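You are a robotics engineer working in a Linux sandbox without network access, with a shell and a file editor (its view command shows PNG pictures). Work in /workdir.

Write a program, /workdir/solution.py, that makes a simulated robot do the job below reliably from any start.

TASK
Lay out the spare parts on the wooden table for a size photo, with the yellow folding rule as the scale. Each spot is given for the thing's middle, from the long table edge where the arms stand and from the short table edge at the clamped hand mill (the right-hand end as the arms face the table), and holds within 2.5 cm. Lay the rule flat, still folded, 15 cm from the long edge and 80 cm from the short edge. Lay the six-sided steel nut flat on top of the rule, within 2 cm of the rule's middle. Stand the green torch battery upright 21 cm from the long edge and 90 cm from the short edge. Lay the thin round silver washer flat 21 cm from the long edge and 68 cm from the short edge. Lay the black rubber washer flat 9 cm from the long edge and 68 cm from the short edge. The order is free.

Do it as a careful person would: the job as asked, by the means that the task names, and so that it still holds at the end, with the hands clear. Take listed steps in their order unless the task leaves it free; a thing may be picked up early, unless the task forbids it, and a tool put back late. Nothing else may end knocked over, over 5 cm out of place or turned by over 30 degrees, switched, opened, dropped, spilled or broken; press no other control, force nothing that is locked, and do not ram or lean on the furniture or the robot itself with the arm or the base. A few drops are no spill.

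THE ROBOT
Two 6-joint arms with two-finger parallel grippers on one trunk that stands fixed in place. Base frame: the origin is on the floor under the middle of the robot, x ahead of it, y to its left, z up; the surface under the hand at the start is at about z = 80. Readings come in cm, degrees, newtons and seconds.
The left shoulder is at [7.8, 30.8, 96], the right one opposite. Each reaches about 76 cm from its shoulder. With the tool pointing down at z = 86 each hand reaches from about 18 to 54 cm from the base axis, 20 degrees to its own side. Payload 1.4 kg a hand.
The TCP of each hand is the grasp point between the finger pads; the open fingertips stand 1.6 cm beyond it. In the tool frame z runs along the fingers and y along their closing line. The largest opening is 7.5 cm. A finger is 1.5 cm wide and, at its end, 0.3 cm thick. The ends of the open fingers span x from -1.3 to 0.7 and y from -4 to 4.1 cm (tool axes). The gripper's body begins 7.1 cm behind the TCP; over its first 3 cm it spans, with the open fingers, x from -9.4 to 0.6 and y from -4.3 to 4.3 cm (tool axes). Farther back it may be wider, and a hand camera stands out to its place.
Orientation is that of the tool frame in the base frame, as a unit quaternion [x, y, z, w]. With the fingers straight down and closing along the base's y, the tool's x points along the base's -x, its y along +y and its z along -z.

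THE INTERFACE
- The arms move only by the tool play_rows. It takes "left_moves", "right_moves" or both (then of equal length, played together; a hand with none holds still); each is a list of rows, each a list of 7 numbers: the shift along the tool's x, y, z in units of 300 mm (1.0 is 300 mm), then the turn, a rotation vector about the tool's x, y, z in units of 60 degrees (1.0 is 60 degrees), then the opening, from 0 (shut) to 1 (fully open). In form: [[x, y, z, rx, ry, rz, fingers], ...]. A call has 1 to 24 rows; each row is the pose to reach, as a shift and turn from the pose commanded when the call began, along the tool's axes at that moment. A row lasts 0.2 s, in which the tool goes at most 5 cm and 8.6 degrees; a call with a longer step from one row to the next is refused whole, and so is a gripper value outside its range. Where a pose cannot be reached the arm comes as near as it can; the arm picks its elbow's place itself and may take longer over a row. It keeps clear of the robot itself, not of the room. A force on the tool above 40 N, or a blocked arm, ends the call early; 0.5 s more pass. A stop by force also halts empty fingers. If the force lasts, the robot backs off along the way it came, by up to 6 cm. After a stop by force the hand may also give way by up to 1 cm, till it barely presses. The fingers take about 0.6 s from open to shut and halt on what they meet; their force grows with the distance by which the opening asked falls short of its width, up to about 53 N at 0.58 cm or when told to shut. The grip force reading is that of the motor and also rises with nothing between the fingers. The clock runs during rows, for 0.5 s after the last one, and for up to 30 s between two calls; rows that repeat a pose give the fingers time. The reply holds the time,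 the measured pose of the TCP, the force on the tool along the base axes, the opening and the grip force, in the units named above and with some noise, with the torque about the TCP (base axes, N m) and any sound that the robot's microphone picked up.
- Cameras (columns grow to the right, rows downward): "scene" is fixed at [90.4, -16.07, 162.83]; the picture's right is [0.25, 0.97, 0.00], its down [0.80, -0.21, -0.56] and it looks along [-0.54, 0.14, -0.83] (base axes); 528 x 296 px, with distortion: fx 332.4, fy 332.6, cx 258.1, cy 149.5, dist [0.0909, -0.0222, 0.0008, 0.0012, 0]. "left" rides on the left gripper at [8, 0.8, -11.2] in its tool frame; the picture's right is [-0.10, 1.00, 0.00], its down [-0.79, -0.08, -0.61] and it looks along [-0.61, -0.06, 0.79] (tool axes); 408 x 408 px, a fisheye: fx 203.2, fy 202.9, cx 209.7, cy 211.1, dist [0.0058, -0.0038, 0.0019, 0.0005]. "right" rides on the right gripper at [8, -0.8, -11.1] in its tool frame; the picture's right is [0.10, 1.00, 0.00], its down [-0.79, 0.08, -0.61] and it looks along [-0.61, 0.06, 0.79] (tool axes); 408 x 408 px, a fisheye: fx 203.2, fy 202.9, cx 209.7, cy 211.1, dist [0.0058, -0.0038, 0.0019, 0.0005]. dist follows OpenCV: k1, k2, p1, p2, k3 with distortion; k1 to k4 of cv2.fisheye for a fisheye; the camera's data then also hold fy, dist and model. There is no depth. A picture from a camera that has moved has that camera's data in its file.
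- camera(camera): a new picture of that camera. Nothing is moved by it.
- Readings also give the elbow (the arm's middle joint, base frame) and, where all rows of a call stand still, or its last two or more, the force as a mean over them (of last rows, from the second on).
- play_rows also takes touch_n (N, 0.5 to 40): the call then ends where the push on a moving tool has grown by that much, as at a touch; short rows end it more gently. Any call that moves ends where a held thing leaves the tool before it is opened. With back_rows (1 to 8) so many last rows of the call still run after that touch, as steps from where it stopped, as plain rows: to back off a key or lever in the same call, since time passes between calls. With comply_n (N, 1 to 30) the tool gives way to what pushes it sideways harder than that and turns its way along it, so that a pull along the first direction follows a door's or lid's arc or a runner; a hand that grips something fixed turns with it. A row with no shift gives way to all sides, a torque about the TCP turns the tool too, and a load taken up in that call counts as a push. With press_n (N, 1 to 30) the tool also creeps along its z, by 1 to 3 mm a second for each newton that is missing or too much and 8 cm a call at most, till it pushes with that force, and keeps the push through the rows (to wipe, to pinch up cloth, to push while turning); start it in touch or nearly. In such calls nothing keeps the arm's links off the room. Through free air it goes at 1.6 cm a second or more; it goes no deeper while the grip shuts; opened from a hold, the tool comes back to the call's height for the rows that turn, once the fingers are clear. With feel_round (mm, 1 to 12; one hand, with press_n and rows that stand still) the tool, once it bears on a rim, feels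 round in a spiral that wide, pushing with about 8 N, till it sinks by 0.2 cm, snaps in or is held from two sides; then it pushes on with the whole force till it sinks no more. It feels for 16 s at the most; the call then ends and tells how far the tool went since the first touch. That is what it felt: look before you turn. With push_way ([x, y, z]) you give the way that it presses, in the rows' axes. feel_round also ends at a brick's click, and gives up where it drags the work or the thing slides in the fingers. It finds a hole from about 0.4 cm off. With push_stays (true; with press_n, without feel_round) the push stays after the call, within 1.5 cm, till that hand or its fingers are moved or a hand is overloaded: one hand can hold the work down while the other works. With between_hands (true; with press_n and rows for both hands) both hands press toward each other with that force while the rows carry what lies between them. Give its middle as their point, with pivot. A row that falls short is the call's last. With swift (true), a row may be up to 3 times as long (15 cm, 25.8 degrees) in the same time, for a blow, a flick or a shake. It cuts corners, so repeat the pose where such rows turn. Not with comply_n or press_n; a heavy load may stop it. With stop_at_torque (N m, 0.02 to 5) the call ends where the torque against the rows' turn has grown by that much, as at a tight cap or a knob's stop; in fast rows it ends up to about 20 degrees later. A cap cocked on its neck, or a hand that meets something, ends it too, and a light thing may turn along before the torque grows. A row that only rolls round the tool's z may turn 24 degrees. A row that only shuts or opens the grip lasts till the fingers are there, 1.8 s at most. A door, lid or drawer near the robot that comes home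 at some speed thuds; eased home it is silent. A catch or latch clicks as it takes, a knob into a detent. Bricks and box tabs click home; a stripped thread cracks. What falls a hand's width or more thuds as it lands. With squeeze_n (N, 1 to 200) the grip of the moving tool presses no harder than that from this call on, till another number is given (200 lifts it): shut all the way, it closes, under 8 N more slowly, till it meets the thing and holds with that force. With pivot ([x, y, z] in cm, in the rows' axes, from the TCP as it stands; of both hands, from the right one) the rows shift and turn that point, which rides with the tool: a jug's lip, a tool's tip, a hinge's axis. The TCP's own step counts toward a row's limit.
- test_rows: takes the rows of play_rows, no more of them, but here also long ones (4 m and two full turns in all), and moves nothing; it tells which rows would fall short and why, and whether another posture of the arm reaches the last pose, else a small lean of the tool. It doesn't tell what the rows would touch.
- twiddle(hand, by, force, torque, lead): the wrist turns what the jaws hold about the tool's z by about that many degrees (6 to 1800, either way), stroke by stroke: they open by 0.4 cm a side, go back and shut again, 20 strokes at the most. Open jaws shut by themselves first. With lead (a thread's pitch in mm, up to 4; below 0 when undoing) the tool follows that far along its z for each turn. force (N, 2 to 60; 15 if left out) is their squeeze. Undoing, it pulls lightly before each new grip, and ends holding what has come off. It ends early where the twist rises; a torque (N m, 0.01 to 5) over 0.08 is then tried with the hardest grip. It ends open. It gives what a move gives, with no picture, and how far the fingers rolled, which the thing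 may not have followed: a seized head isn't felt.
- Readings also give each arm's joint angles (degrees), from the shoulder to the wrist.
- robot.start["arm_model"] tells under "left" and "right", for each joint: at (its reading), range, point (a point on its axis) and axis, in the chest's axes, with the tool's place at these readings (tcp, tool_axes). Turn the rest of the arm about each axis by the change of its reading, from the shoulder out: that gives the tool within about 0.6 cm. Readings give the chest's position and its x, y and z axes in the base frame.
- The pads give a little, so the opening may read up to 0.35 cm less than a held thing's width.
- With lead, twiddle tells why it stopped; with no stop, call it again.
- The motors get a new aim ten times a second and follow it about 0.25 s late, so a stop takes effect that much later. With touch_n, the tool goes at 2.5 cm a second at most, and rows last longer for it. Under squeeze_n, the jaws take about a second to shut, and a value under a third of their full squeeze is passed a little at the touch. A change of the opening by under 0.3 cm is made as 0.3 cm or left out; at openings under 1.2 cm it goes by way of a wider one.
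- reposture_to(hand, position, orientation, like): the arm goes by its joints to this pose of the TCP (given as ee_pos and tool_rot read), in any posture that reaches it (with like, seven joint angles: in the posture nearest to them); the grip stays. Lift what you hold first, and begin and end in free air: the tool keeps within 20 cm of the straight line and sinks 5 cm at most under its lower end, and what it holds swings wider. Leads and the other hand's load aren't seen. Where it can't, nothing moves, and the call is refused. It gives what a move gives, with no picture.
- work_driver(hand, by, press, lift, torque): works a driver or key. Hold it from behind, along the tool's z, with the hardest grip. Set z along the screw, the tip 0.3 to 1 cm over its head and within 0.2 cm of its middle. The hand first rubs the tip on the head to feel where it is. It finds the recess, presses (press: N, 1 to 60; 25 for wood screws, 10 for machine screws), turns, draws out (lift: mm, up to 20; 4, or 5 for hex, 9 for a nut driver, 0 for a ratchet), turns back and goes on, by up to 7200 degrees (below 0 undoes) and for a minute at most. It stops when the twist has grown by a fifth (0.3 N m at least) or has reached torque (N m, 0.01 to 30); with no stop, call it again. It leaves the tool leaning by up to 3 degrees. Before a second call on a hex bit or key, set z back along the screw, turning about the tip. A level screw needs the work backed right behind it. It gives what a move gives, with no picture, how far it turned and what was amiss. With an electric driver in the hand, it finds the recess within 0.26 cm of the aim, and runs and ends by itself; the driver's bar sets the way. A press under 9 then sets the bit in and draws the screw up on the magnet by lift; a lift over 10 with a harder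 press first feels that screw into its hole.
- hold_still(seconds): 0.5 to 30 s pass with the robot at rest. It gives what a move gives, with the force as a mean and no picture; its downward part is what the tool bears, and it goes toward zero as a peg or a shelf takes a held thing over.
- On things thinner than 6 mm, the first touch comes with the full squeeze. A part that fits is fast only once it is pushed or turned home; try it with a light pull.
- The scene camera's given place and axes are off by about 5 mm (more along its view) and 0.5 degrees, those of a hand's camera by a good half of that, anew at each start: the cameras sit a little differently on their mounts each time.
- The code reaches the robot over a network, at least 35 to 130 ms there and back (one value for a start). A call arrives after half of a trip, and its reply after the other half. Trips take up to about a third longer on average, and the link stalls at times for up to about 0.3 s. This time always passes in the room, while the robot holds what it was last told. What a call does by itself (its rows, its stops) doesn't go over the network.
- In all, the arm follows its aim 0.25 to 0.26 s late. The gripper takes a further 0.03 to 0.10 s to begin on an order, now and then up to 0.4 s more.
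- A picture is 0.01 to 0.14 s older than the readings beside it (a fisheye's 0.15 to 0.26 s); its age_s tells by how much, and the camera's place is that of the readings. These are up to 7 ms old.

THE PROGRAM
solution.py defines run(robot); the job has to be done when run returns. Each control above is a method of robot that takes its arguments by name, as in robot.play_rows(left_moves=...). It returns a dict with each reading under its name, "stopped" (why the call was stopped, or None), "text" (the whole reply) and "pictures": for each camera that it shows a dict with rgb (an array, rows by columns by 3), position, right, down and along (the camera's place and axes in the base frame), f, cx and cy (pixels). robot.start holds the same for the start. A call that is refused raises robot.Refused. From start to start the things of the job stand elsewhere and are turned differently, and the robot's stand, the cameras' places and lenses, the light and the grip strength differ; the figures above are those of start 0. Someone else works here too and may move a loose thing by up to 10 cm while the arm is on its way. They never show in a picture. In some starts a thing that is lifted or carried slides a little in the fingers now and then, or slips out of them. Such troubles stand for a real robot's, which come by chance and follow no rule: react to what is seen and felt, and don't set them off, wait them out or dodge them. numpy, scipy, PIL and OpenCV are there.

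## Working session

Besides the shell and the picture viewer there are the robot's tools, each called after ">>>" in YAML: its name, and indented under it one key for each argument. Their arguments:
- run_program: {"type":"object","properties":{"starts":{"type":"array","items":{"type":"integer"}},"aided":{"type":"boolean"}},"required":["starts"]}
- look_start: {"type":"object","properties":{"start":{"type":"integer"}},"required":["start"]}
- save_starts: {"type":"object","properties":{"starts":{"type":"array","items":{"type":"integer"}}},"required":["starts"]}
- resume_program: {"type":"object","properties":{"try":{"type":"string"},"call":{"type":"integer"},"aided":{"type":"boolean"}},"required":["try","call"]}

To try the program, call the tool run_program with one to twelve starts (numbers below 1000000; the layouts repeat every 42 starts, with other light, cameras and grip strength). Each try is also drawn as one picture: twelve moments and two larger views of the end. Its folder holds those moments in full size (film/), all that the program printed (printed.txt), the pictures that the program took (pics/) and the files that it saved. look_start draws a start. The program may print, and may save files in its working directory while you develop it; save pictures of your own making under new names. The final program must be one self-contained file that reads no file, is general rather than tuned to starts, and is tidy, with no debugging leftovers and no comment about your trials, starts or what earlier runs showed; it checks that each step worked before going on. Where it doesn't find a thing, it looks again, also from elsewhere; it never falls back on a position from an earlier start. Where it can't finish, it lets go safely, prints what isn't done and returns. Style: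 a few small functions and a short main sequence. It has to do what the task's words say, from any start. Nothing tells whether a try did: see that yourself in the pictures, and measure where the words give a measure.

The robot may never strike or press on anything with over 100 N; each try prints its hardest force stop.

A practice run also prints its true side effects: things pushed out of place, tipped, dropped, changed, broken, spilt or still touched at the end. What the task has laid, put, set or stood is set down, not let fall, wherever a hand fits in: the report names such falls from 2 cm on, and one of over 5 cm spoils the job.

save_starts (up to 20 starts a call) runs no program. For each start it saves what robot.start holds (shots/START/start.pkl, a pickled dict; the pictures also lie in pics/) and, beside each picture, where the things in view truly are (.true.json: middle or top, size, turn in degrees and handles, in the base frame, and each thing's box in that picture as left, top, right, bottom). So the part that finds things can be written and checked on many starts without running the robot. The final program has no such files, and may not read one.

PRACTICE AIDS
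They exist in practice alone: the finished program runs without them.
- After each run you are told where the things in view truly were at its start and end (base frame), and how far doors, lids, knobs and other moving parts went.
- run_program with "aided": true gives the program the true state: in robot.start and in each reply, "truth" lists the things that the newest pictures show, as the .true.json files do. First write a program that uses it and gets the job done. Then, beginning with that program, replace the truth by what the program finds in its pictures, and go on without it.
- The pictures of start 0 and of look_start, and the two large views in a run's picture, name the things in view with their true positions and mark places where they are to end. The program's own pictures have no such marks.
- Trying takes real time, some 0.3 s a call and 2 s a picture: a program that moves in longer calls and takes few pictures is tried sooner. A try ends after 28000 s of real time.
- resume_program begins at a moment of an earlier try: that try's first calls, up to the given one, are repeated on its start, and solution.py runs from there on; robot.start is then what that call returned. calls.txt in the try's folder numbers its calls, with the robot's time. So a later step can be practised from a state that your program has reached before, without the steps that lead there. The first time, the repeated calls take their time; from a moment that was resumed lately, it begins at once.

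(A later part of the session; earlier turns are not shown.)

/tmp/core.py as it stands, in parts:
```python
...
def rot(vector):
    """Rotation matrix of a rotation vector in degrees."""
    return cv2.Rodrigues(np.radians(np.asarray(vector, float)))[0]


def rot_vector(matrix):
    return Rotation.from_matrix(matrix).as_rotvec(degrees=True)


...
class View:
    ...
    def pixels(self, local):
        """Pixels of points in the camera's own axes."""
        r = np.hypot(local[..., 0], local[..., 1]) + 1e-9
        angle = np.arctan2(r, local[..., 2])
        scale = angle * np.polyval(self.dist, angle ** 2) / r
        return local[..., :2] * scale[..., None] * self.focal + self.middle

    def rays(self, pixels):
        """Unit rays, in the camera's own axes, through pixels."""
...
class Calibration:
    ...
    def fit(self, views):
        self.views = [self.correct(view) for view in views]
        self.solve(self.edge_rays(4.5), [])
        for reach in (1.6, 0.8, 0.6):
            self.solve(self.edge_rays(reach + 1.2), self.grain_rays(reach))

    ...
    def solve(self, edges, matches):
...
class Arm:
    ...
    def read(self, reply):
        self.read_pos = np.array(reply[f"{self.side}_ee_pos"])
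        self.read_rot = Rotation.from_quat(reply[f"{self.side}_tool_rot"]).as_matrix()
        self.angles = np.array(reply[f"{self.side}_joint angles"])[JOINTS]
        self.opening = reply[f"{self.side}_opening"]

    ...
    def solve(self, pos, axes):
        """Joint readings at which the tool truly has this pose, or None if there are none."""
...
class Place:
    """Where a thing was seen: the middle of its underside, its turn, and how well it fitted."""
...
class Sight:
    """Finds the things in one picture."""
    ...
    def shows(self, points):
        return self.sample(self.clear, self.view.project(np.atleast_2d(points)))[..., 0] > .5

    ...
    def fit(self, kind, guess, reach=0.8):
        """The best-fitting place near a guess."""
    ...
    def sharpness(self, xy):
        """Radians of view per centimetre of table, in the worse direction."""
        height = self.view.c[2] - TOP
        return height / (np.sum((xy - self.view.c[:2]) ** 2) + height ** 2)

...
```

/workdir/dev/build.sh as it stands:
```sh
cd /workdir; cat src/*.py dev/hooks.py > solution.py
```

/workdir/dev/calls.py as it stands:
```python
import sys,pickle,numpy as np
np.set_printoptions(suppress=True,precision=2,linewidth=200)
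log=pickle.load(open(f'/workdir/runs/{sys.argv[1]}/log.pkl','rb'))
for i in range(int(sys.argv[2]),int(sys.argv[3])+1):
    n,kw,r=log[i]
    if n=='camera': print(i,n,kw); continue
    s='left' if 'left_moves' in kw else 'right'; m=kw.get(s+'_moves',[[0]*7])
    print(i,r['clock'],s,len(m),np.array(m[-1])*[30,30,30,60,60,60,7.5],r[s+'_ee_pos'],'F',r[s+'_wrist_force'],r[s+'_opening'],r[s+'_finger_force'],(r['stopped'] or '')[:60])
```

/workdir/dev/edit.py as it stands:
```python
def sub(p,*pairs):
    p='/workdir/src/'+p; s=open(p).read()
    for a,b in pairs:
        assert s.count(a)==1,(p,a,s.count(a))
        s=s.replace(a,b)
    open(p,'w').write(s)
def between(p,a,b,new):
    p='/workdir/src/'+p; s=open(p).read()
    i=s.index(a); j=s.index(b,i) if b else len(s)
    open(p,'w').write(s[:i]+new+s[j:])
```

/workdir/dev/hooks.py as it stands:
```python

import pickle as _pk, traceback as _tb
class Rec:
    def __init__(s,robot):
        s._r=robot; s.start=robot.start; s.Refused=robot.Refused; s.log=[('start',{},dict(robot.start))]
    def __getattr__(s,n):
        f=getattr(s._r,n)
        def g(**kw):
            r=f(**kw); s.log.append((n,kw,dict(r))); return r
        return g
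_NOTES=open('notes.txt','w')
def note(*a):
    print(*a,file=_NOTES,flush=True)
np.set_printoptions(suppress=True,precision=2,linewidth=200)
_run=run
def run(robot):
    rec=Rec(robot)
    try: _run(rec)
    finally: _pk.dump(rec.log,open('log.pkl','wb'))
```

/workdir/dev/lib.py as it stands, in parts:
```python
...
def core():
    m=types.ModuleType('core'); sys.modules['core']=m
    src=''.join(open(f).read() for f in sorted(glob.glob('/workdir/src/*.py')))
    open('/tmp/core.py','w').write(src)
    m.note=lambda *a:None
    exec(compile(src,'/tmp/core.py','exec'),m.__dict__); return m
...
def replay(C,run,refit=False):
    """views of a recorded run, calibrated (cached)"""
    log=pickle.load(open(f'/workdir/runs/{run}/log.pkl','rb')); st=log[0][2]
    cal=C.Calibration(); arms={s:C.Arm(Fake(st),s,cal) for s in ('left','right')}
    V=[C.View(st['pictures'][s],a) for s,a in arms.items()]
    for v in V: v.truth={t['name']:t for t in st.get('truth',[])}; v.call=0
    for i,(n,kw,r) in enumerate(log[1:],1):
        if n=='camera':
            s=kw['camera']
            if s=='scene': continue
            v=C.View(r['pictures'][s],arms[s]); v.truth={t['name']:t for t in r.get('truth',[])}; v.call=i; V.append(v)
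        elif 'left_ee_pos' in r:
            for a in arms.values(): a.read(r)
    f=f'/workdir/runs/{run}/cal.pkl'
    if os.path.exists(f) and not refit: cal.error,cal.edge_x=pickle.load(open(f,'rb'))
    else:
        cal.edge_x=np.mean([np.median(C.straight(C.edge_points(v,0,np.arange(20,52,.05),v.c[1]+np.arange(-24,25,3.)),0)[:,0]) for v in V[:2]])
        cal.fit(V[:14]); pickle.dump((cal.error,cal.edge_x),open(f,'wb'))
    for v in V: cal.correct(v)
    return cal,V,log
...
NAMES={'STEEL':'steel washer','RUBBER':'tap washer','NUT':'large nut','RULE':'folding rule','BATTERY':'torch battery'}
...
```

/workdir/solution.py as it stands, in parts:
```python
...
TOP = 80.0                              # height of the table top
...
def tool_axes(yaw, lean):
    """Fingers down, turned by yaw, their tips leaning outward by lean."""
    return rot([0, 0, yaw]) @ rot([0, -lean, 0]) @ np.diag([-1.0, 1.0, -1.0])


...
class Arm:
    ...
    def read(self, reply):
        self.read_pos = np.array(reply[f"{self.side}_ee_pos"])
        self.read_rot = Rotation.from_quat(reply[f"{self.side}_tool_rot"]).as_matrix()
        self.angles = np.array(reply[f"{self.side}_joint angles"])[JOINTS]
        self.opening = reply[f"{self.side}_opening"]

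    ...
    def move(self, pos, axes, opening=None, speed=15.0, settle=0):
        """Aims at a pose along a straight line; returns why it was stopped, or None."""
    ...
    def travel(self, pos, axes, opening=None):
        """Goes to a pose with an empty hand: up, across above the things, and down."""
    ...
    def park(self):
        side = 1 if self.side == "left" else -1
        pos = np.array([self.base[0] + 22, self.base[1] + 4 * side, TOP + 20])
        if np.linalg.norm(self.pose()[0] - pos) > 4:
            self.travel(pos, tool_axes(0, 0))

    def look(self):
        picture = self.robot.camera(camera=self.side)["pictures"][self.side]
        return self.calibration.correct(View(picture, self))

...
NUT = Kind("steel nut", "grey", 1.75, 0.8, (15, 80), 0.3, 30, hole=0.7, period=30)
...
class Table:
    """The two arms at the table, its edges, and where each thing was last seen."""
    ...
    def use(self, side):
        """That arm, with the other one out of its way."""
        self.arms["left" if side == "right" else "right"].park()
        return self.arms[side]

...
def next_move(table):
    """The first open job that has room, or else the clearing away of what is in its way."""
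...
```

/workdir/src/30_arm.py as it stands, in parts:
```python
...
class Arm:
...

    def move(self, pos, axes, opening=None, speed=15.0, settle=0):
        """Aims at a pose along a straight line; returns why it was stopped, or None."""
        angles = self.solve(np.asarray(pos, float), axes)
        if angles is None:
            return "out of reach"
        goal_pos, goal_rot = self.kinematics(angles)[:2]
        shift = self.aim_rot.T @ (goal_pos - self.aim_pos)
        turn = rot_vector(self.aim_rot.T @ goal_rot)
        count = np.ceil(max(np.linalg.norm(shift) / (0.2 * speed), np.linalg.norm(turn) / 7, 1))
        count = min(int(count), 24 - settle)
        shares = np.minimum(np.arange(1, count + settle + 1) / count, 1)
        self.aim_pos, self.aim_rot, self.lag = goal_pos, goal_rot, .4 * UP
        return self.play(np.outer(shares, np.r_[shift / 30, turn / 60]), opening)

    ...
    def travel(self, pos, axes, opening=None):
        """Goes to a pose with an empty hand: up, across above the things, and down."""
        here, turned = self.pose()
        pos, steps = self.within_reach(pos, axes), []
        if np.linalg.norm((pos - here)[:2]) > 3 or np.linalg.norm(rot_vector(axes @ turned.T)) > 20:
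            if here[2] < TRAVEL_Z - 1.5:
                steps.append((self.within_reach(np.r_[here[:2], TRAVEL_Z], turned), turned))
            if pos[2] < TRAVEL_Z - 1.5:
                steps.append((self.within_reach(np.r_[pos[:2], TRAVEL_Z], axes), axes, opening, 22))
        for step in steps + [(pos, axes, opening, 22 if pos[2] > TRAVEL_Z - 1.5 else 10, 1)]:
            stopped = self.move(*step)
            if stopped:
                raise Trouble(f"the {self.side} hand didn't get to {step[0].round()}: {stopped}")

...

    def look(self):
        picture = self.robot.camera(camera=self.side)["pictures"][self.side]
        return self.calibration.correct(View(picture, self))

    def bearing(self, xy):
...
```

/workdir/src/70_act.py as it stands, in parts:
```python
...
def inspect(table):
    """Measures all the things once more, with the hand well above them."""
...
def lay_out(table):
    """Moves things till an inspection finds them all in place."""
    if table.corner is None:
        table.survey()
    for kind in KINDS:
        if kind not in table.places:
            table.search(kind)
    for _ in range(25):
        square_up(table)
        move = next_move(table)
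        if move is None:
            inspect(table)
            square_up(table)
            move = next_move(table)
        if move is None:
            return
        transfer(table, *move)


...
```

```bash
cd /workdir; cat dev/exp5.py | head -30; cat > dev/exp6.py <<'E'

def _run(robot):
    table = Table(robot)
    table.calibration.edge_x = 40
    for side, xy, yaw in (("left", (52, 12), -24), ("right", (50, -14), 20)):
        arm = table.use(side)
        arm.travel([*xy, TOP + 12], tool_axes(yaw, 4), 7.5)
        for lean in list(range(4, 45, 4)) + list(range(40, 3, -4)):
            arm.move([*xy, TOP + 12], tool_axes(yaw, lean), settle=1)
            arm.look()
E
cat src/*.py dev/hooks.py dev/exp6.py > solution.py
```

```text
def _exp(robot):
    import itertools, random
    table=Table(robot); table.survey()
    arm=table.use('right'); kind=STEEL
    def true():
        r=robot.log[-1][2]
        for n,kw,r in robot.log[::-1]:
            for t in r.get('truth',[]):
                if t['name']=='steel washer': return np.array(t['centre']),t['tilt']
    home=table.corner+np.array([12,50.])
    while np.linalg.norm(table.places[kind].xy-home)>2: transfer(table,*plan_move(table,kind,Place(home)))
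    random.seed(1)
    for lean in (16,0,8,24,32):
        yaw=arm.bearing(home)
        h=Hold(kind,Place(table.places[kind].xy,yaw),lean); h.room=3
        table.places[kind].xy=true()[0][:2]
        h=h.at(table.places[kind].xy)
        if approach(table,arm,h) is None: note('lost'); break
        off=table.places[kind].xy-true()[0][:2]
        note('OFF',lean,off)
        combos=list(itertools.product((-.3,0,.25,.5,.8),(8,15,25),(.3,1.0))); random.shuffle(combos)
        for inset,sq,press in combos:
            p,tilt=true()
            if tilt>5 or np.linalg.norm(p[:2]-home)>6: note('bad',p,tilt); return
            h=Hold(kind,Place(p[:2]+off,yaw),lean); h.room=3
            corner=TIP_CORNER*[1,0,1]
            h.pos[:2]=h.place.xy-(h.axes@(corner-[inset,0,0]))[:2]
            arm.move(h.pos+1.6*UP,h.axes,5.0,speed=8)
            for above,speed in ((1.2,5),(.45,3),(-.3,2)): arm.sink(h.pos+above*UP,h.axes,speed)
```

>>> run_program:
  starts: [14]
  aided: true

```text
start 14: the program ran to its end; ended at 53 s after 82 calls; force stops 0; side effects: none; picture: runs/014_start14/film.png
truly, at the start (base frame, cm): folding rule middle [55.0, 13.0, 80.1], turned 150.0 degrees; work table middle [82.5, -3.0, 40.0], turned 90.0 degrees; large nut middle [49.9, -9.7, 80.4], turned -50.0 degrees; torch battery middle [48.0, 31.9, 83.0], turned 54.0 degrees; steel washer middle [46.8, -34.5, 80.1], turned -109.0 degrees; tap washer middle [59.3, -23.7, 80.2], turned -122.0 degrees; last rule leg middle [55.0, 13.0, 81.5], turned to 0.0 degrees (shut 0.0, open 180.0); fourth rule leg middle [55.0, 13.0, 81.2], turned to 0.0 degrees (shut 0.0, open 180.0); third rule leg middle [55.0, 13.0, 80.8], turned to -0.0 degrees (shut 0.0, open 180.0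); second rule leg middle [55.0, 13.0, 80.5], turned to -0.0 degrees (shut 0.0, open 180.0); striped table cloth middle [60.9, 64.8, 80.1], its own corners [[76.3, 56.7, 80.1], [76.1, 57.5, 80.3], [46.3, 57.2, 80.2], [46.2, 57.4, 80.1]], 54% lying open
truly, at the end (base frame, cm): folding rule middle [55.0, 13.0, 80.1], turned 150.0 degrees; work table middle [82.5, -3.0, 40.0], turned 90.0 degrees; large nut middle [49.9, -9.7, 80.4], turned -50.0 degrees; torch battery middle [48.0, 31.9, 83.0], turned 54.0 degrees; steel washer middle [46.8, -34.5, 80.1], turned -109.0 degrees; tap washer middle [59.3, -23.7, 80.2], turned -122.0 degrees; last rule leg middle [55.0, 13.0, 81.5], turned to 0.0 degrees (shut 0.0, open 180.0); fourth rule leg middle [55.0, 13.0, 81.2], turned to 0.0 degrees (shut 0.0, open 180.0); third rule leg middle [55.0, 13.0, 80.8], turned to -0.0 degrees (shut 0.0, open 180.0); second rule leg middle [55.0, 13.0, 80.5], turned to -0.0 degrees (shut 0.0, open 180.0); flat bread roll middle [78.9, -9.3, 82.3]; bread plate middle [79.0, -9.0, 80.9], turned 90.0 degrees; half lime middle [77.0, -33.0, 80.9], turned 90.0 degrees; half lime middle [77.0, -38.0, 80.9], turned 90.0 degrees; teaspoon middle [75.0, 12.0, 80.3], turned 170.0 degrees; spoon middle [75.0, -50.0, 80.3], turned -170.0 degrees
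truly, parts that move: last rule leg turns from 0 (shut) to 180 (open) degrees: 0 at the start, 0 to 0 on the way, 0 at the end; fourth rule leg turns from 0 (shut) to 180 (open) degrees: 0 at the start, 0 to 0 on the way, 0 at the end; third rule leg turns from 0 (shut) to 180 (open) degrees: -0 at the start, -0 to -0 on the way, -0 at the end; second rule leg turns from 0 (shut) to 180 (open) degrees: -0 at the start, -0 to -0 on the way, -0 at the end
```

```bash
cd /workdir; sh dev/build.sh; cd dev; cp ../runs/013_start14/cal.pkl ../runs/014_start14/; cat > t_back.py <<'E'
from lib import *; import cv2
from scipy.optimize import least_squares
C=core(); cal,V,log=replay(C,sys.argv[1]); V=V[2:]
tb=[t for t in log[0][2]['truth'] if t['name']=='work table'][0]['centre']; T={t['name']:t for t in log[0][2]['truth']}
def rel(a,b):
    g=[cv2.cvtColor(v.rgb,cv2.COLOR_RGB2GRAY) for v in (a,b)]
    yy,xx=np.mgrid[:408,:408]; uv=np.dstack([xx,yy]).astype(float); w=a.rays(uv)@a.R.T
    m=(w[...,2]>-.1)&(np.hypot(xx-a.middle[0],yy-a.middle[1])<205)&(abs(xx-208)>140)
    p=cv2.goodFeaturesToTrack(g[0],150,.01,5,mask=m.astype(np.uint8))
    if p is None: return np.zeros(3),0
    p=p[:,0]; pred=b.pixels(a.rays(p.astype(float))@a.R.T@b.R).astype(np.float32)
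    q,st,_=cv2.calcOpticalFlowPyrLK(g[0],g[1],p,pred.copy(),winSize=(13,13),maxLevel=1,flags=cv2.OPTFLOW_USE_INITIAL_FLOW)
    wa=a.rays(p.astype(float))@a.R.T; wb=b.rays(q.astype(float))@b.R.T
    f=least_squares(lambda x:(wb@C.rot(x).T-wa).ravel()/.002,np.zeros(3),loss='cauchy')
    return f.x,len(p)
for side in ('left','right'):
    W=[v for v in V if v.side==side]; tot=np.zeros(3)
    for a,b in zip(W,W[1:]):
        x,n=rel(a,b); tot+=x; s=C.Sight(b); row=[]
        for k,nm in NAMES.items():
            k=getattr(C,k); xy=np.array(T[nm]['centre'][:2])
            if s.sharpness(xy)>.022 and s.shows(np.r_[xy,80.5])[0]:
                p=s.fit(k,C.Place(xy,T[nm]['yaw']),2.2)
                if p.score>.45: row.append(f'{nm[:5]}{p.xy-xy}')
        print(side[0],np.array(log[b.call-1][2][side+'_joint angles'])[C.JOINTS].round(),n,'sum about j4,5,6',np.linalg.solve(b.joints[0][3:].T,tot),*row)
E
python t_back.py 014_start14
```

```text
Traceback (most recent call last):
  File "/workdir/dev/t_back.py", line 25, in <module>
    print(side[0],np.array(log[b.call-1][2][side+'_joint angles'])[C.JOINTS].round(),n,'sum about j4,5,6',np.linalg.solve(b.joints[0][3:].T,tot),*row)
                           ~~~~~~~~~~~~~~~~^^^^^^^^^^^^^^^^^^^^^^
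KeyError: 'left_joint angles'
```

```bash
cd /workdir/dev; sed -i "s/np.array(log\[b.call-1\]\[2\]\[side+'_joint angles'\])/np.array([r for _,_,r in log[:b.call] if side+'_joint angles' in r][-1][side+'_joint angles'])/" t_back.py; python t_back.py 014_start14
```

```text
l [22. 53. 41. 81. 90. -2.] 3 sum about j4,5,6 [-0.67 -0.05 -0.11] foldi[ 0.23 -1.04] torch[ 0.4  -0.17]
l [22. 57. 33. 78. 90. -2.] 4 sum about j4,5,6 [-0.96  0.09 -0.1 ] foldi[ 0.07 -0.96] torch[ 0.3  -0.27]
l [22. 51. 47. 68. 90. -2.] 26 sum about j4,5,6 [-2.62  0.19 -0.2 ] foldi[-1.37 -0.43]
l [22. 44. 58. 58. 89. -2.] 36 sum about j4,5,6 [-0.33  0.12 -0.23] foldi[-0.2  -0.73]
l [22. 40. 66. 51. 89. -2.] 36 sum about j4,5,6 [-0.01  0.14 -0.25] foldi[-0.17 -0.73]
l [21. 36. 74. 43. 89. -2.] 43 sum about j4,5,6 [ 0.31  0.12 -0.37] foldi[-0.07 -0.67]
l [21. 32. 82. 36. 89. -2.] 51 sum about j4,5,6 [ 0.61  0.07 -0.41] foldi[ 0.2  -0.87]
l [21. 28. 88. 28. 89. -2.] 63 sum about j4,5,6 [ 1.04  0.09 -0.41] foldi[ 0.27 -0.87]
l [21. 25. 95. 21. 88. -2.] 70 sum about j4,5,6 [ 1.36  0.05 -0.55] foldi[ 0.37 -0.9 ]
l [ 21.  23. 100.  14.  88.  -2.] 77 sum about j4,5,6 [ 1.76  0.05 -0.6 ] foldi[ 0.44 -0.93]
l [21. 24. 96. 20. 88. -2.] 76 sum about j4,5,6 [ 1.05  0.03 -0.48] foldi[ 0.3 -0.9]
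l [21. 27. 89. 27. 88. -2.] 77 sum about j4,5,6 [ 0.72  0.01 -0.43] foldi[ 0.23 -0.9 ]
l [21. 30. 83. 34. 88. -2.] 63 sum about j4,5,6 [ 0.42  0.05 -0.24] foldi[ 0.1 -1. ]
l [21. 34. 75. 42. 88. -2.] 60 sum about j4,5,6 [-0.07  0.07 -0.19] foldi[-0.2  -0.83]
l [21. 37. 69. 49. 89. -2.] 50 sum about j4,5,6 [-0.3   0.07 -0.11] foldi[-0.23 -0.89]
l [21. 42. 60. 57. 89. -3.] 44 sum about j4,5,6 [-0.63  0.02 -0.05] foldi[-0.27 -0.87]
l [21. 48. 50. 66. 89. -3.] 39 sum about j4,5,6 [-0.94 -0.01 -0.06] foldi[-0.3 -0.8]
l [21. 55. 35. 77. 89. -3.] 37 sum about j4,5,6 [ 1.24 -0.06 -0.01] foldi[ 1.  -1.3]
l [21. 55. 35. 77. 89. -3.] 22 sum about j4,5,6 [ 0.96 -0.04  0.01] foldi[ 0.93 -1.27]
l [21. 55. 35. 77. 89. -3.] 26 sum about j4,5,6 [-0.16 -0.04  0.01] foldi[ 0.43 -1.07]
r [20. 53. 41. 78. 90. -0.] 15 sum about j4,5,6 [ 0.87 -0.4  -0.03] steel[-0.27  0.13] tap w[-0.1   0.13] large[-0.27  0.23]
r [20. 47. 53. 69. 90. -0.] 24 sum about j4,5,6 [ 1.5  -0.66  0.04] steel[-0.23  0.07] tap w[-0.04  0.04] large[-0.2   0.23]
r [20. 41. 62. 61. 90.  0.] 34 sum about j4,5,6 [ 1.86 -0.77  0.19] tap w[-0.03  0.17] large[-0.2  0.3]
r [20. 37. 70. 54. 90.  0.] 44 sum about j4,5,6 [ 2.1  -0.75  0.21] tap w[-0.03  0.17] large[-0.2  0.3]
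r [20. 33. 77. 47. 90.  0.] 72 sum about j4,5,6 [ 2.34 -0.75  0.22] tap w[-0.03  0.13] large[-0.16  0.24]
r [20. 29. 84. 40. 90.  0.] 85 sum about j4,5,6 [ 2.63 -0.77  0.35] tap w[-0.03  0.13] large[-0.13  0.3 ]
r [20. 26. 91. 32. 90.  0.] 99 sum about j4,5,6 [ 2.96 -0.73  0.39] tap w[0.   0.17] large[-0.13  0.3 ]
r [20. 23. 96. 26. 90.  0.] 106 sum about j4,5,6 [ 3.21 -0.68  0.37] large[-0.1   0.33]
r [ 20.  20. 102.  19.  90.   0.] 105 sum about j4,5,6 [ 3.52 -0.69  0.31] large[-0.03  0.3 ]
r [ 20.  18. 107.  12.  90.   0.] 108 sum about j4,5,6 [ 3.86 -0.67  0.41] large[-0.07  0.33]
r [ 20.  18. 103.  18.  90.   0.] 129 sum about j4,5,6 [ 3.31 -0.68  0.41] large[-0.13  0.27]
r [20. 21. 98. 25. 90.  0.] 126 sum about j4,5,6 [ 3.04 -0.7   0.39] large[-0.13  0.27]
r [20. 24. 91. 32. 90.  0.] 115 sum about j4,5,6 [ 2.47 -0.74  0.4 ] tap w[-0.13  0.17] large[-0.2   0.23]
r [20. 28. 85. 39. 90.  0.] 111 sum about j4,5,6 [ 2.39 -0.72  0.27] tap w[-0.04  0.1 ] large[-0.1  0.2]
r [20. 31. 78. 46. 90. -0.] 110 sum about j4,5,6 [ 2.11 -0.74  0.29] tap w[-0.13  0.13] large[-0.2  0.2]
r [20. 36. 71. 53. 90. -0.] 90 sum about j4,5,6 [ 1.8  -0.81  0.21] tap w[-0.4  0.2] large[-0.2   0.23]
r [20. 40. 63. 61. 90. -0.] 79 sum about j4,5,6 [ 1.55 -0.84  0.16] tap w[-0.13  0.13] large[-0.23  0.23]
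r [20. 45. 54. 68. 90. -0.] 55 sum about j4,5,6 [ 1.31 -0.8   0.13] steel[-0.23  0.13] tap w[-0.1  0.1] large[-0.23  0.23]
r [20. 52. 42. 78. 90. -0.] 39 sum about j4,5,6 [ 1.01 -0.75  0.02] steel[-0.27  0.1 ] tap w[-0.17  0.07] large[-0.23  0.17]
r [20. 52. 42. 78. 90. -0.] 30 sum about j4,5,6 [ 1.01 -0.77  0.01] steel[-0.27  0.1 ] tap w[-0.16  0.07] large[-0.23  0.17]
```

```bash
cd /workdir/dev; cat > t_still.py <<'E'
from lib import *
C=core()
for run in sys.argv[1:]:
    cal,V,log=replay(C,run); out=[]
    ref={v.side:(v.tool0.T@(v.c0-v.tcp0),v.tool0.T@v.R0) for v in V[:2]}
    for v in V[2:]:
        m,Q=ref[v.side]; d=v.c0-v.tcp0-v.tool0@m; a=C.rot_vector(v.R0@(v.tool0@Q).T)
        if np.linalg.norm(d)>.08 or np.linalg.norm(a)>.25: out.append(f"{v.call}{v.side[0]} {np.linalg.norm(d):.2f}cm {np.linalg.norm(a):.1f}deg")
    print(run,len(V),' | '.join(out))
r=log[V[5].call][2]; print(r.keys(), r['text'], {k:x for k,x in list(r['pictures'].values())[0].items() if k!='rgb'})
E
python t_still.py 014_start14 013_start14 013_start11 013_start15 013_start7 013_start17; python calls.py 014_start14 1 12; python calls.py 014_start14 36 44;  python calls.py 013_start14 158 164
```

```text
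014_start14 44 3l 0.09cm 0.3deg | 4l 0.08cm 0.2deg | 8l 0.19cm 0.4deg | 18l 0.09cm 0.1deg | 22l 0.10cm 0.1deg | 26l 0.09cm 0.1deg | 38l 0.07cm 0.3deg | 39l 0.08cm 0.3deg | 40l 0.08cm 0.3deg | 53r 0.08cm 0.1deg
013_start14 37 26l 0.14cm 0.1deg | 135r 0.10cm 0.1deg
013_start11 38 18l 0.09cm 0.3deg | 26l 0.15cm 0.1deg | 156l 0.08cm 0.1deg
013_start15 41 24l 0.10cm 0.1deg | 26l 0.11cm 0.1deg | 77l 0.10cm 0.1deg | 94l 0.09cm 0.1deg | 115l 0.10cm 0.1deg | 171r 0.11cm 0.2deg | 196l 0.09cm 0.1deg
013_start7 32 3r 0.09cm 0.1deg | 24l 0.08cm 0.1deg | 26l 0.10cm 0.1deg | 140l 0.13cm 0.0deg
013_start17 37 20l 0.11cm 0.1deg | 24l 0.13cm 0.1deg | 26l 0.12cm 0.2deg | 32r 0.11cm 0.1deg | 85l 0.15cm 0.1deg | 87l 0.13cm 0.1deg | 104l 0.08cm 0.1deg | 107l 0.09cm 0.3deg | 109l 0.11cm 0.2deg | 125l 0.15cm 0.2deg | 156l 0.19cm 0.1deg
dict_keys(['stopped', 'text', 'taken', 'truth', 'pictures']) taken {'position': array([ 39.69, -31.01,  99.07]), 'right': array([-0.18,  0.98, -0.04]), 'down': array([0.45, 0.12, 0.89]), 'along': array([ 0.88,  0.14, -0.46]), 'f': 203.2, 'cx': 209.7, 'cy': 211.1, 'fy': 202.9, 'dist': array([ 0.01, -0.  ,  0.  ,  0.  ]), 'model': 'fisheye', 'age_s': 0.184}
1 1.8 right 6 [  2.3  -19.8    1.79  -0.23   0.23   0.34   7.5 ] [28.1, -34.09, 99.98] F [2.7, 0.2, 2.0] 7.51 0.1 
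2 4.5 left 10 [-20.49 -30.88   9.16   1.61  -4.23  23.96   7.5 ] [48.38, 13.24, 91.85] F [-10.6, 4.9, -3.6] 7.51 0.1 
3 camera {'camera': 'left'}
4 camera {'camera': 'left'}
5 6.1 left 3 [-4.04  0.19  0.07  0.   -8.   -0.    7.5 ] [51.7, 11.99, 91.81] F [2.6, -0.8, -0.2] 7.51 0.0 
6 camera {'camera': 'left'}
7 7.4 left 2 [-0.   0.  -0.   0.  -4.  -0.   7.5] [51.82, 11.89, 91.11] F [15.5, -6.3, 2.2] 7.51 0.1 
8 camera {'camera': 'left'}
9 8.6 left 2 [-0.   0.  -0.   0.  -4.  -0.   7.5] [52.02, 11.88, 91.59] F [7.5, -2.8, 1.8] 7.51 0.1 
10 camera {'camera': 'left'}
11 9.8 left 2 [ 0.01 -0.   -0.   -0.   -4.01  0.    7.5 ] [51.91, 11.9, 91.45] F [6.8, -3.0, 1.8] 7.51 0.1 
12 camera {'camera': 'left'}
36 camera {'camera': 'left'}
37 25.0 left 2 [ 0.  -0.   0.  -0.   4.   0.   7.5] [51.98, 11.94, 92.53] F [-14.1, 6.3, -3.5] 7.51 0.0 
38 camera {'camera': 'left'}
39 camera {'camera': 'left'}
40 camera {'camera': 'left'}
41 27.9 left 9 [ 28.52  10.33 -14.25  -2.51  11.83 -23.91   7.5 ] [28.55, 33.99, 100.09] F [4.4, 0.3, 2.6] 7.51 0.0 
42 30.2 right 8 [-20.65  19.53   8.08  -0.7   -3.97 -19.99   7.5 ] [48.71, -14.65, 92.28] F [-3.1, -1.4, -1.2] 7.51 0.0 
43 camera {'camera': 'right'}
44 31.4 right 2 [-1.4   0.    0.01  0.   -4.   -0.    7.5 ] [49.96, -14.2, 91.73] F [4.0, 2.2, 0.8] 7.51 0.0 
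158 211.9 right 5 [ -0.21  14.5   -0.75  -8.    -0.69 -11.88   7.5 ] [57.38, -1.2, 92.0] F [-6.7, -3.7, -1.6] 7.44 0.0 
159 camera {'camera': 'right'}
160 215.3 right 12 [ 31.09 -12.32 -30.14   6.12  35.12  28.54   7.5 ] [28.39, -34.29, 99.59] F [2.6, 0.5, 1.4] 7.44 0.1 
161 218.4 left 12 [-31.61 -29.87   8.37  11.18 -34.55  20.36   7.5 ] [61.98, 6.93, 93.04] F [-12.6, 5.9, -4.5] 7.47 0.1 
162 camera {'camera': 'left'}
163 221.6 left 12 [ 27.33  14.83 -31.53 -11.18  34.55 -20.36   7.5 ] [28.56, 34.29, 99.8] F [3.1, -0.2, 0.8] 7.47 0.1 Traceback (most recent call last):
  File "/workdir/dev/calls.py", line 5, in <module>
    n,kw,r=log[i]
           ~~~^^^
IndexError: list index out of range
```

```bash
cd /workdir; cat > dev/exp6.py <<'E'

def _run(robot):
    table = Table(robot)
    table.calibration.edge_x = 40
    arm = table.use("left")
    for pos, yaw, lean in (((62, 7, 92), -24, 35), ((52, 12, 92), -24, 10), ((50, 10, 93), -30, 15), ((43, 3, 95), -45, 5), ((58, 8, 92), -24, 30)):
        arm.travel(np.array(pos, float), tool_axes(yaw, lean), 7.5)
        arm.look()
        for wait in (.5, .5, .5, 1.5):
            arm.read(robot.hold_still(seconds=wait))
            arm.look()
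        arm.park()
E
cat src/*.py dev/hooks.py dev/exp6.py > solution.py
```

```text
(no output)
```

>>> run_program:
  starts: [14]
  aided: true

```text
start 14: the program ran to its end; ended at 59 s after 56 calls; force stops 0; side effects: none; picture: runs/015_start14/film.png
truly, at the start (base frame, cm): folding rule middle [55.0, 13.0, 80.1], turned 150.0 degrees; work table middle [82.5, -3.0, 40.0], turned 90.0 degrees; large nut middle [49.9, -9.7, 80.4], turned -50.0 degrees; torch battery middle [48.0, 31.9, 83.0], turned 54.0 degrees; steel washer middle [46.8, -34.5, 80.1], turned -109.0 degrees; tap washer middle [59.3, -23.7, 80.2], turned -122.0 degrees; last rule leg middle [55.0, 13.0, 81.5], turned to 0.0 degrees (shut 0.0, open 180.0); fourth rule leg middle [55.0, 13.0, 81.2], turned to 0.0 degrees (shut 0.0, open 180.0); third rule leg middle [55.0, 13.0, 80.8], turned to -0.0 degrees (shut 0.0, open 180.0); second rule leg middle [55.0, 13.0, 80.5], turned to -0.0 degrees (shut 0.0, open 180.0); striped table cloth middle [60.9, 64.8, 80.1], its own corners [[76.3, 56.7, 80.1], [76.1, 57.5, 80.3], [46.3, 57.2, 80.2], [46.2, 57.4, 80.1]], 54% lying open
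truly, at the end (base frame, cm): folding rule middle [55.0, 13.0, 80.1], turned 150.0 degrees; work table middle [82.5, -3.0, 40.0], turned 90.0 degrees; large nut middle [49.9, -9.7, 80.4], turned -50.0 degrees; torch battery middle [48.0, 31.9, 83.0], turned 54.0 degrees; steel washer middle [46.8, -34.5, 80.1], turned -109.0 degrees; tap washer middle [59.3, -23.7, 80.2], turned -122.0 degrees; last rule leg middle [55.0, 13.0, 81.5], turned to 0.0 degrees (shut 0.0, open 180.0); fourth rule leg middle [55.0, 13.0, 81.2], turned to 0.0 degrees (shut 0.0, open 180.0); third rule leg middle [55.0, 13.0, 80.8], turned to -0.0 degrees (shut 0.0, open 180.0); second rule leg middle [55.0, 13.0, 80.5], turned to -0.0 degrees (shut 0.0, open 180.0)
truly, parts that move: last rule leg turns from 0 (shut) to 180 (open) degrees: 0 at the start, 0 to 0 on the way, 0 at the end; fourth rule leg turns from 0 (shut) to 180 (open) degrees: 0 at the start, 0 to 0 on the way, 0 at the end; third rule leg turns from 0 (shut) to 180 (open) degrees: -0 at the start, -0 to -0 on the way, -0 at the end; second rule leg turns from 0 (shut) to 180 (open) degrees: -0 at the start, -0 to -0 on the way, -0 at the end
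```

```bash
cd /workdir; sh dev/build.sh; cd dev; cp ../runs/013_start14/cal.pkl ../runs/015_start14/; python t_back.py 015_start14; python calls.py 015_start14 1 24 | grep -v camera
```

```text
l [22. 57. 38. 50. 88. -2.] 70 sum about j4,5,6 [-2.86 -0.01 -0.02] foldi[ 0.17 -1.14]
l [22. 57. 38. 50. 88. -2.] 70 sum about j4,5,6 [-2.84  0.   -0.02] foldi[ 0.26 -1.2 ]
l [22. 57. 38. 50. 88. -2.] 68 sum about j4,5,6 [-2.83 -0.   -0.02] foldi[ 0.23 -1.17]
l [22. 57. 38. 50. 88. -2.] 75 sum about j4,5,6 [-2.86 -0.   -0.03] foldi[ 0.23 -1.17]
l [21. 53. 41. 76. 90. -2.] 74 sum about j4,5,6 [-2.55 -0.03 -0.02] foldi[ 0.84 -1.33] torch[ 1.13 -0.23]
l [21. 53. 40. 77. 90. -2.] 22 sum about j4,5,6 [-4.94 -0.   -0.  ] foldi[-0.2  -0.97] torch[ 0.06 -0.33]
l [21. 53. 40. 77. 90. -2.] 23 sum about j4,5,6 [-4.93 -0.   -0.01] foldi[-0.17 -0.94] torch[ 0.07 -0.33]
l [21. 53. 40. 77. 90. -2.] 24 sum about j4,5,6 [-4.93 -0.   -0.01] foldi[-0.17 -0.97] torch[ 0.07 -0.33]
l [21. 53. 40. 77. 90. -2.] 21 sum about j4,5,6 [-4.96  0.   -0.02] foldi[-0.17 -0.97] torch[ 0.07 -0.33]
l [24. 46. 52. 68. 89. -5.] 24 sum about j4,5,6 [-4.58  0.25 -0.37] foldi[-0.17 -0.93]
l [24. 46. 51. 68. 89. -5.] 43 sum about j4,5,6 [-4.81  0.23 -0.37] foldi[-0.27 -0.93]
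l [24. 46. 51. 68. 89. -5.] 44 sum about j4,5,6 [-4.84  0.24 -0.37] foldi[-0.27 -0.9 ]
l [24. 46. 51. 68. 89. -5.] 41 sum about j4,5,6 [-4.84  0.24 -0.38] foldi[-0.27 -0.93]
l [24. 46. 51. 68. 89. -5.] 45 sum about j4,5,6 [-4.83  0.23 -0.37] foldi[-0.27 -0.93]
l [37. 49. 42. 82. 89. -8.] 44 sum about j4,5,6 [-4.62  1.34 -0.48] foldi[ 0.47 -0.76]
l [37. 49. 41. 82. 89. -8.] 13 sum about j4,5,6 [-5.93  1.32 -0.46] foldi[-0.23 -0.6 ]
l [37. 49. 41. 82. 89. -8.] 18 sum about j4,5,6 [-5.93  1.32 -0.46] foldi[-0.23 -0.6 ]
l [37. 49. 41. 82. 89. -8.] 20 sum about j4,5,6 [-5.95  1.33 -0.46] foldi[-0.23 -0.6 ]
l [37. 49. 41. 82. 89. -8.] 16 sum about j4,5,6 [-5.95  1.34 -0.47] foldi[-0.2 -0.6]
l [22. 52. 45. 53. 89. -1.] 17 sum about j4,5,6 [-6.19 -0.23 -0.25] foldi[ 0.73 -1.43]
l [22. 53. 44. 53. 89. -1.] 56 sum about j4,5,6 [-6.94 -0.24 -0.26] foldi[ 0.09 -1.13]
l [22. 53. 44. 53. 89. -1.] 55 sum about j4,5,6 [-6.94 -0.24 -0.26] foldi[ 0.07 -1.1 ]
l [22. 53. 44. 53. 89. -1.] 56 sum about j4,5,6 [-6.96 -0.24 -0.27] foldi[ 0.1  -1.13]
l [23. 53. 44. 53. 89. -1.] 55 sum about j4,5,6 [-6.92 -0.22 -0.26] foldi[ 0.07 -1.1 ]
1 1.8 right 6 [  2.3  -19.8    1.79  -0.23   0.23   0.34   7.5 ] [28.1, -34.11, 100.01] F [2.7, 0.4, 2.5] 7.51 0.1 
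2 5.0 left 13 [-33.08 -36.86   8.88   8.07 -34.76  23.02   7.5 ] [61.0, 7.57, 92.26] F [-15.1, 6.5, -3.6] 7.51 0.1 
4 6.3 right 1 [0. 0. 0. 0. 0. 0. 0.] [28.09, -34.09, 100.0] F [3.1, 0.4, 0.5] 7.51 0.1 
6 7.6 right 1 [0. 0. 0. 0. 0. 0. 0.] [28.08, -34.09, 100.0] F [2.6, 0.6, 2.7] 7.51 0.1 
8 8.8 right 1 [0. 0. 0. 0. 0. 0. 0.] [28.08, -34.09, 100.0] F [2.8, 0.1, 1.3] 7.51 0.0 
10 11.1 right 1 [0. 0. 0. 0. 0. 0. 0.] [28.07, -34.09, 99.99] F [2.1, 0.1, 1.2] 7.51 0.0 
12 14.0 left 11 [ 28.77  10.87 -29.97  -7.33  34.48 -23.24   7.5 ] [28.18, 34.01, 99.73] F [2.2, -0.1, 0.3] 7.51 0.1 
13 16.5 left 9 [-22.48 -21.4    8.09   2.1   -9.86  23.94   7.5 ] [50.49, 12.76, 92.23] F [-13.6, 5.6, -4.3] 7.51 0.1 
15 17.8 right 1 [0. 0. 0. 0. 0. 0. 0.] [28.05, -34.08, 99.98] F [2.4, 0.2, 1.7] 7.51 0.1 
17 19.0 right 1 [0. 0. 0. 0. 0. 0. 0.] [28.05, -34.08, 99.98] F [2.6, 0.3, 1.2] 7.51 0.1 
19 20.3 right 1 [0. 0. 0. 0. 0. 0. 0.] [28.05, -34.08, 99.98] F [3.0, 0.6, 1.9] 7.51 0.1 
21 22.5 right 1 [0. 0. 0. 0. 0. 0. 0.] [28.04, -34.1, 99.99] F [2.6, 0.3, 0.5] 7.51 0.0 
23 25.1 left 9 [ 27.39  10.41 -13.05  -2.1    9.86 -23.94   7.5 ] [28.18, 34.17, 99.87] F [2.9, -0.1, 1.6] 7.51 0.0 
24 27.5 left 9 [-21.99 -23.99   7.     3.93 -14.66  29.83   7.5 ] [49.81, 10.44, 92.94] F [-11.1, 4.8, -3.4] 7.51 0.1 
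```

```bash
cd /workdir/dev; python - <<'E'
from edit import *
sub('30_arm.py',
('''    def look(self):
''','''    def look(self):
        """A picture, taken once the arm has come to rest."""
        self.read(self.robot.hold_still(seconds=.5))
'''),
('speed=15.0, settle=0)','speed=15.0)'),
('''        count = min(int(count), 24 - settle)
        shares = np.minimum(np.arange(1, count + settle + 1) / count, 1)
''','''        shares = np.linspace(0, 1, min(int(count), 24) + 1)[1:]
'''),
('else 10, 1)]','else 10)]'))
sub('70_act.py',
('''        move = next_move(table)
        if move is None:
            inspect(table)
''','''        move = next_move(table) if table.places[NUT].z == TOP else None
        if move is None:
            inspect(table)
'''))
E
sh build.sh; sed -n '/^def lay_out/,/^def attempt/p' ../solution.py
```

```text
def lay_out(table):
    """Moves things till an inspection finds them all in place."""
    if table.corner is None:
        table.survey()
    for kind in KINDS:
        if kind not in table.places:
            table.search(kind)
    for _ in range(25):
        square_up(table)
        move = next_move(table) if table.places[NUT].z == TOP else None
        if move is None:
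            inspect(table)
            square_up(table)
            move = next_move(table)
        if move is None:
            return
        transfer(table, *move)


def attempt(robot, step, *arguments):
```

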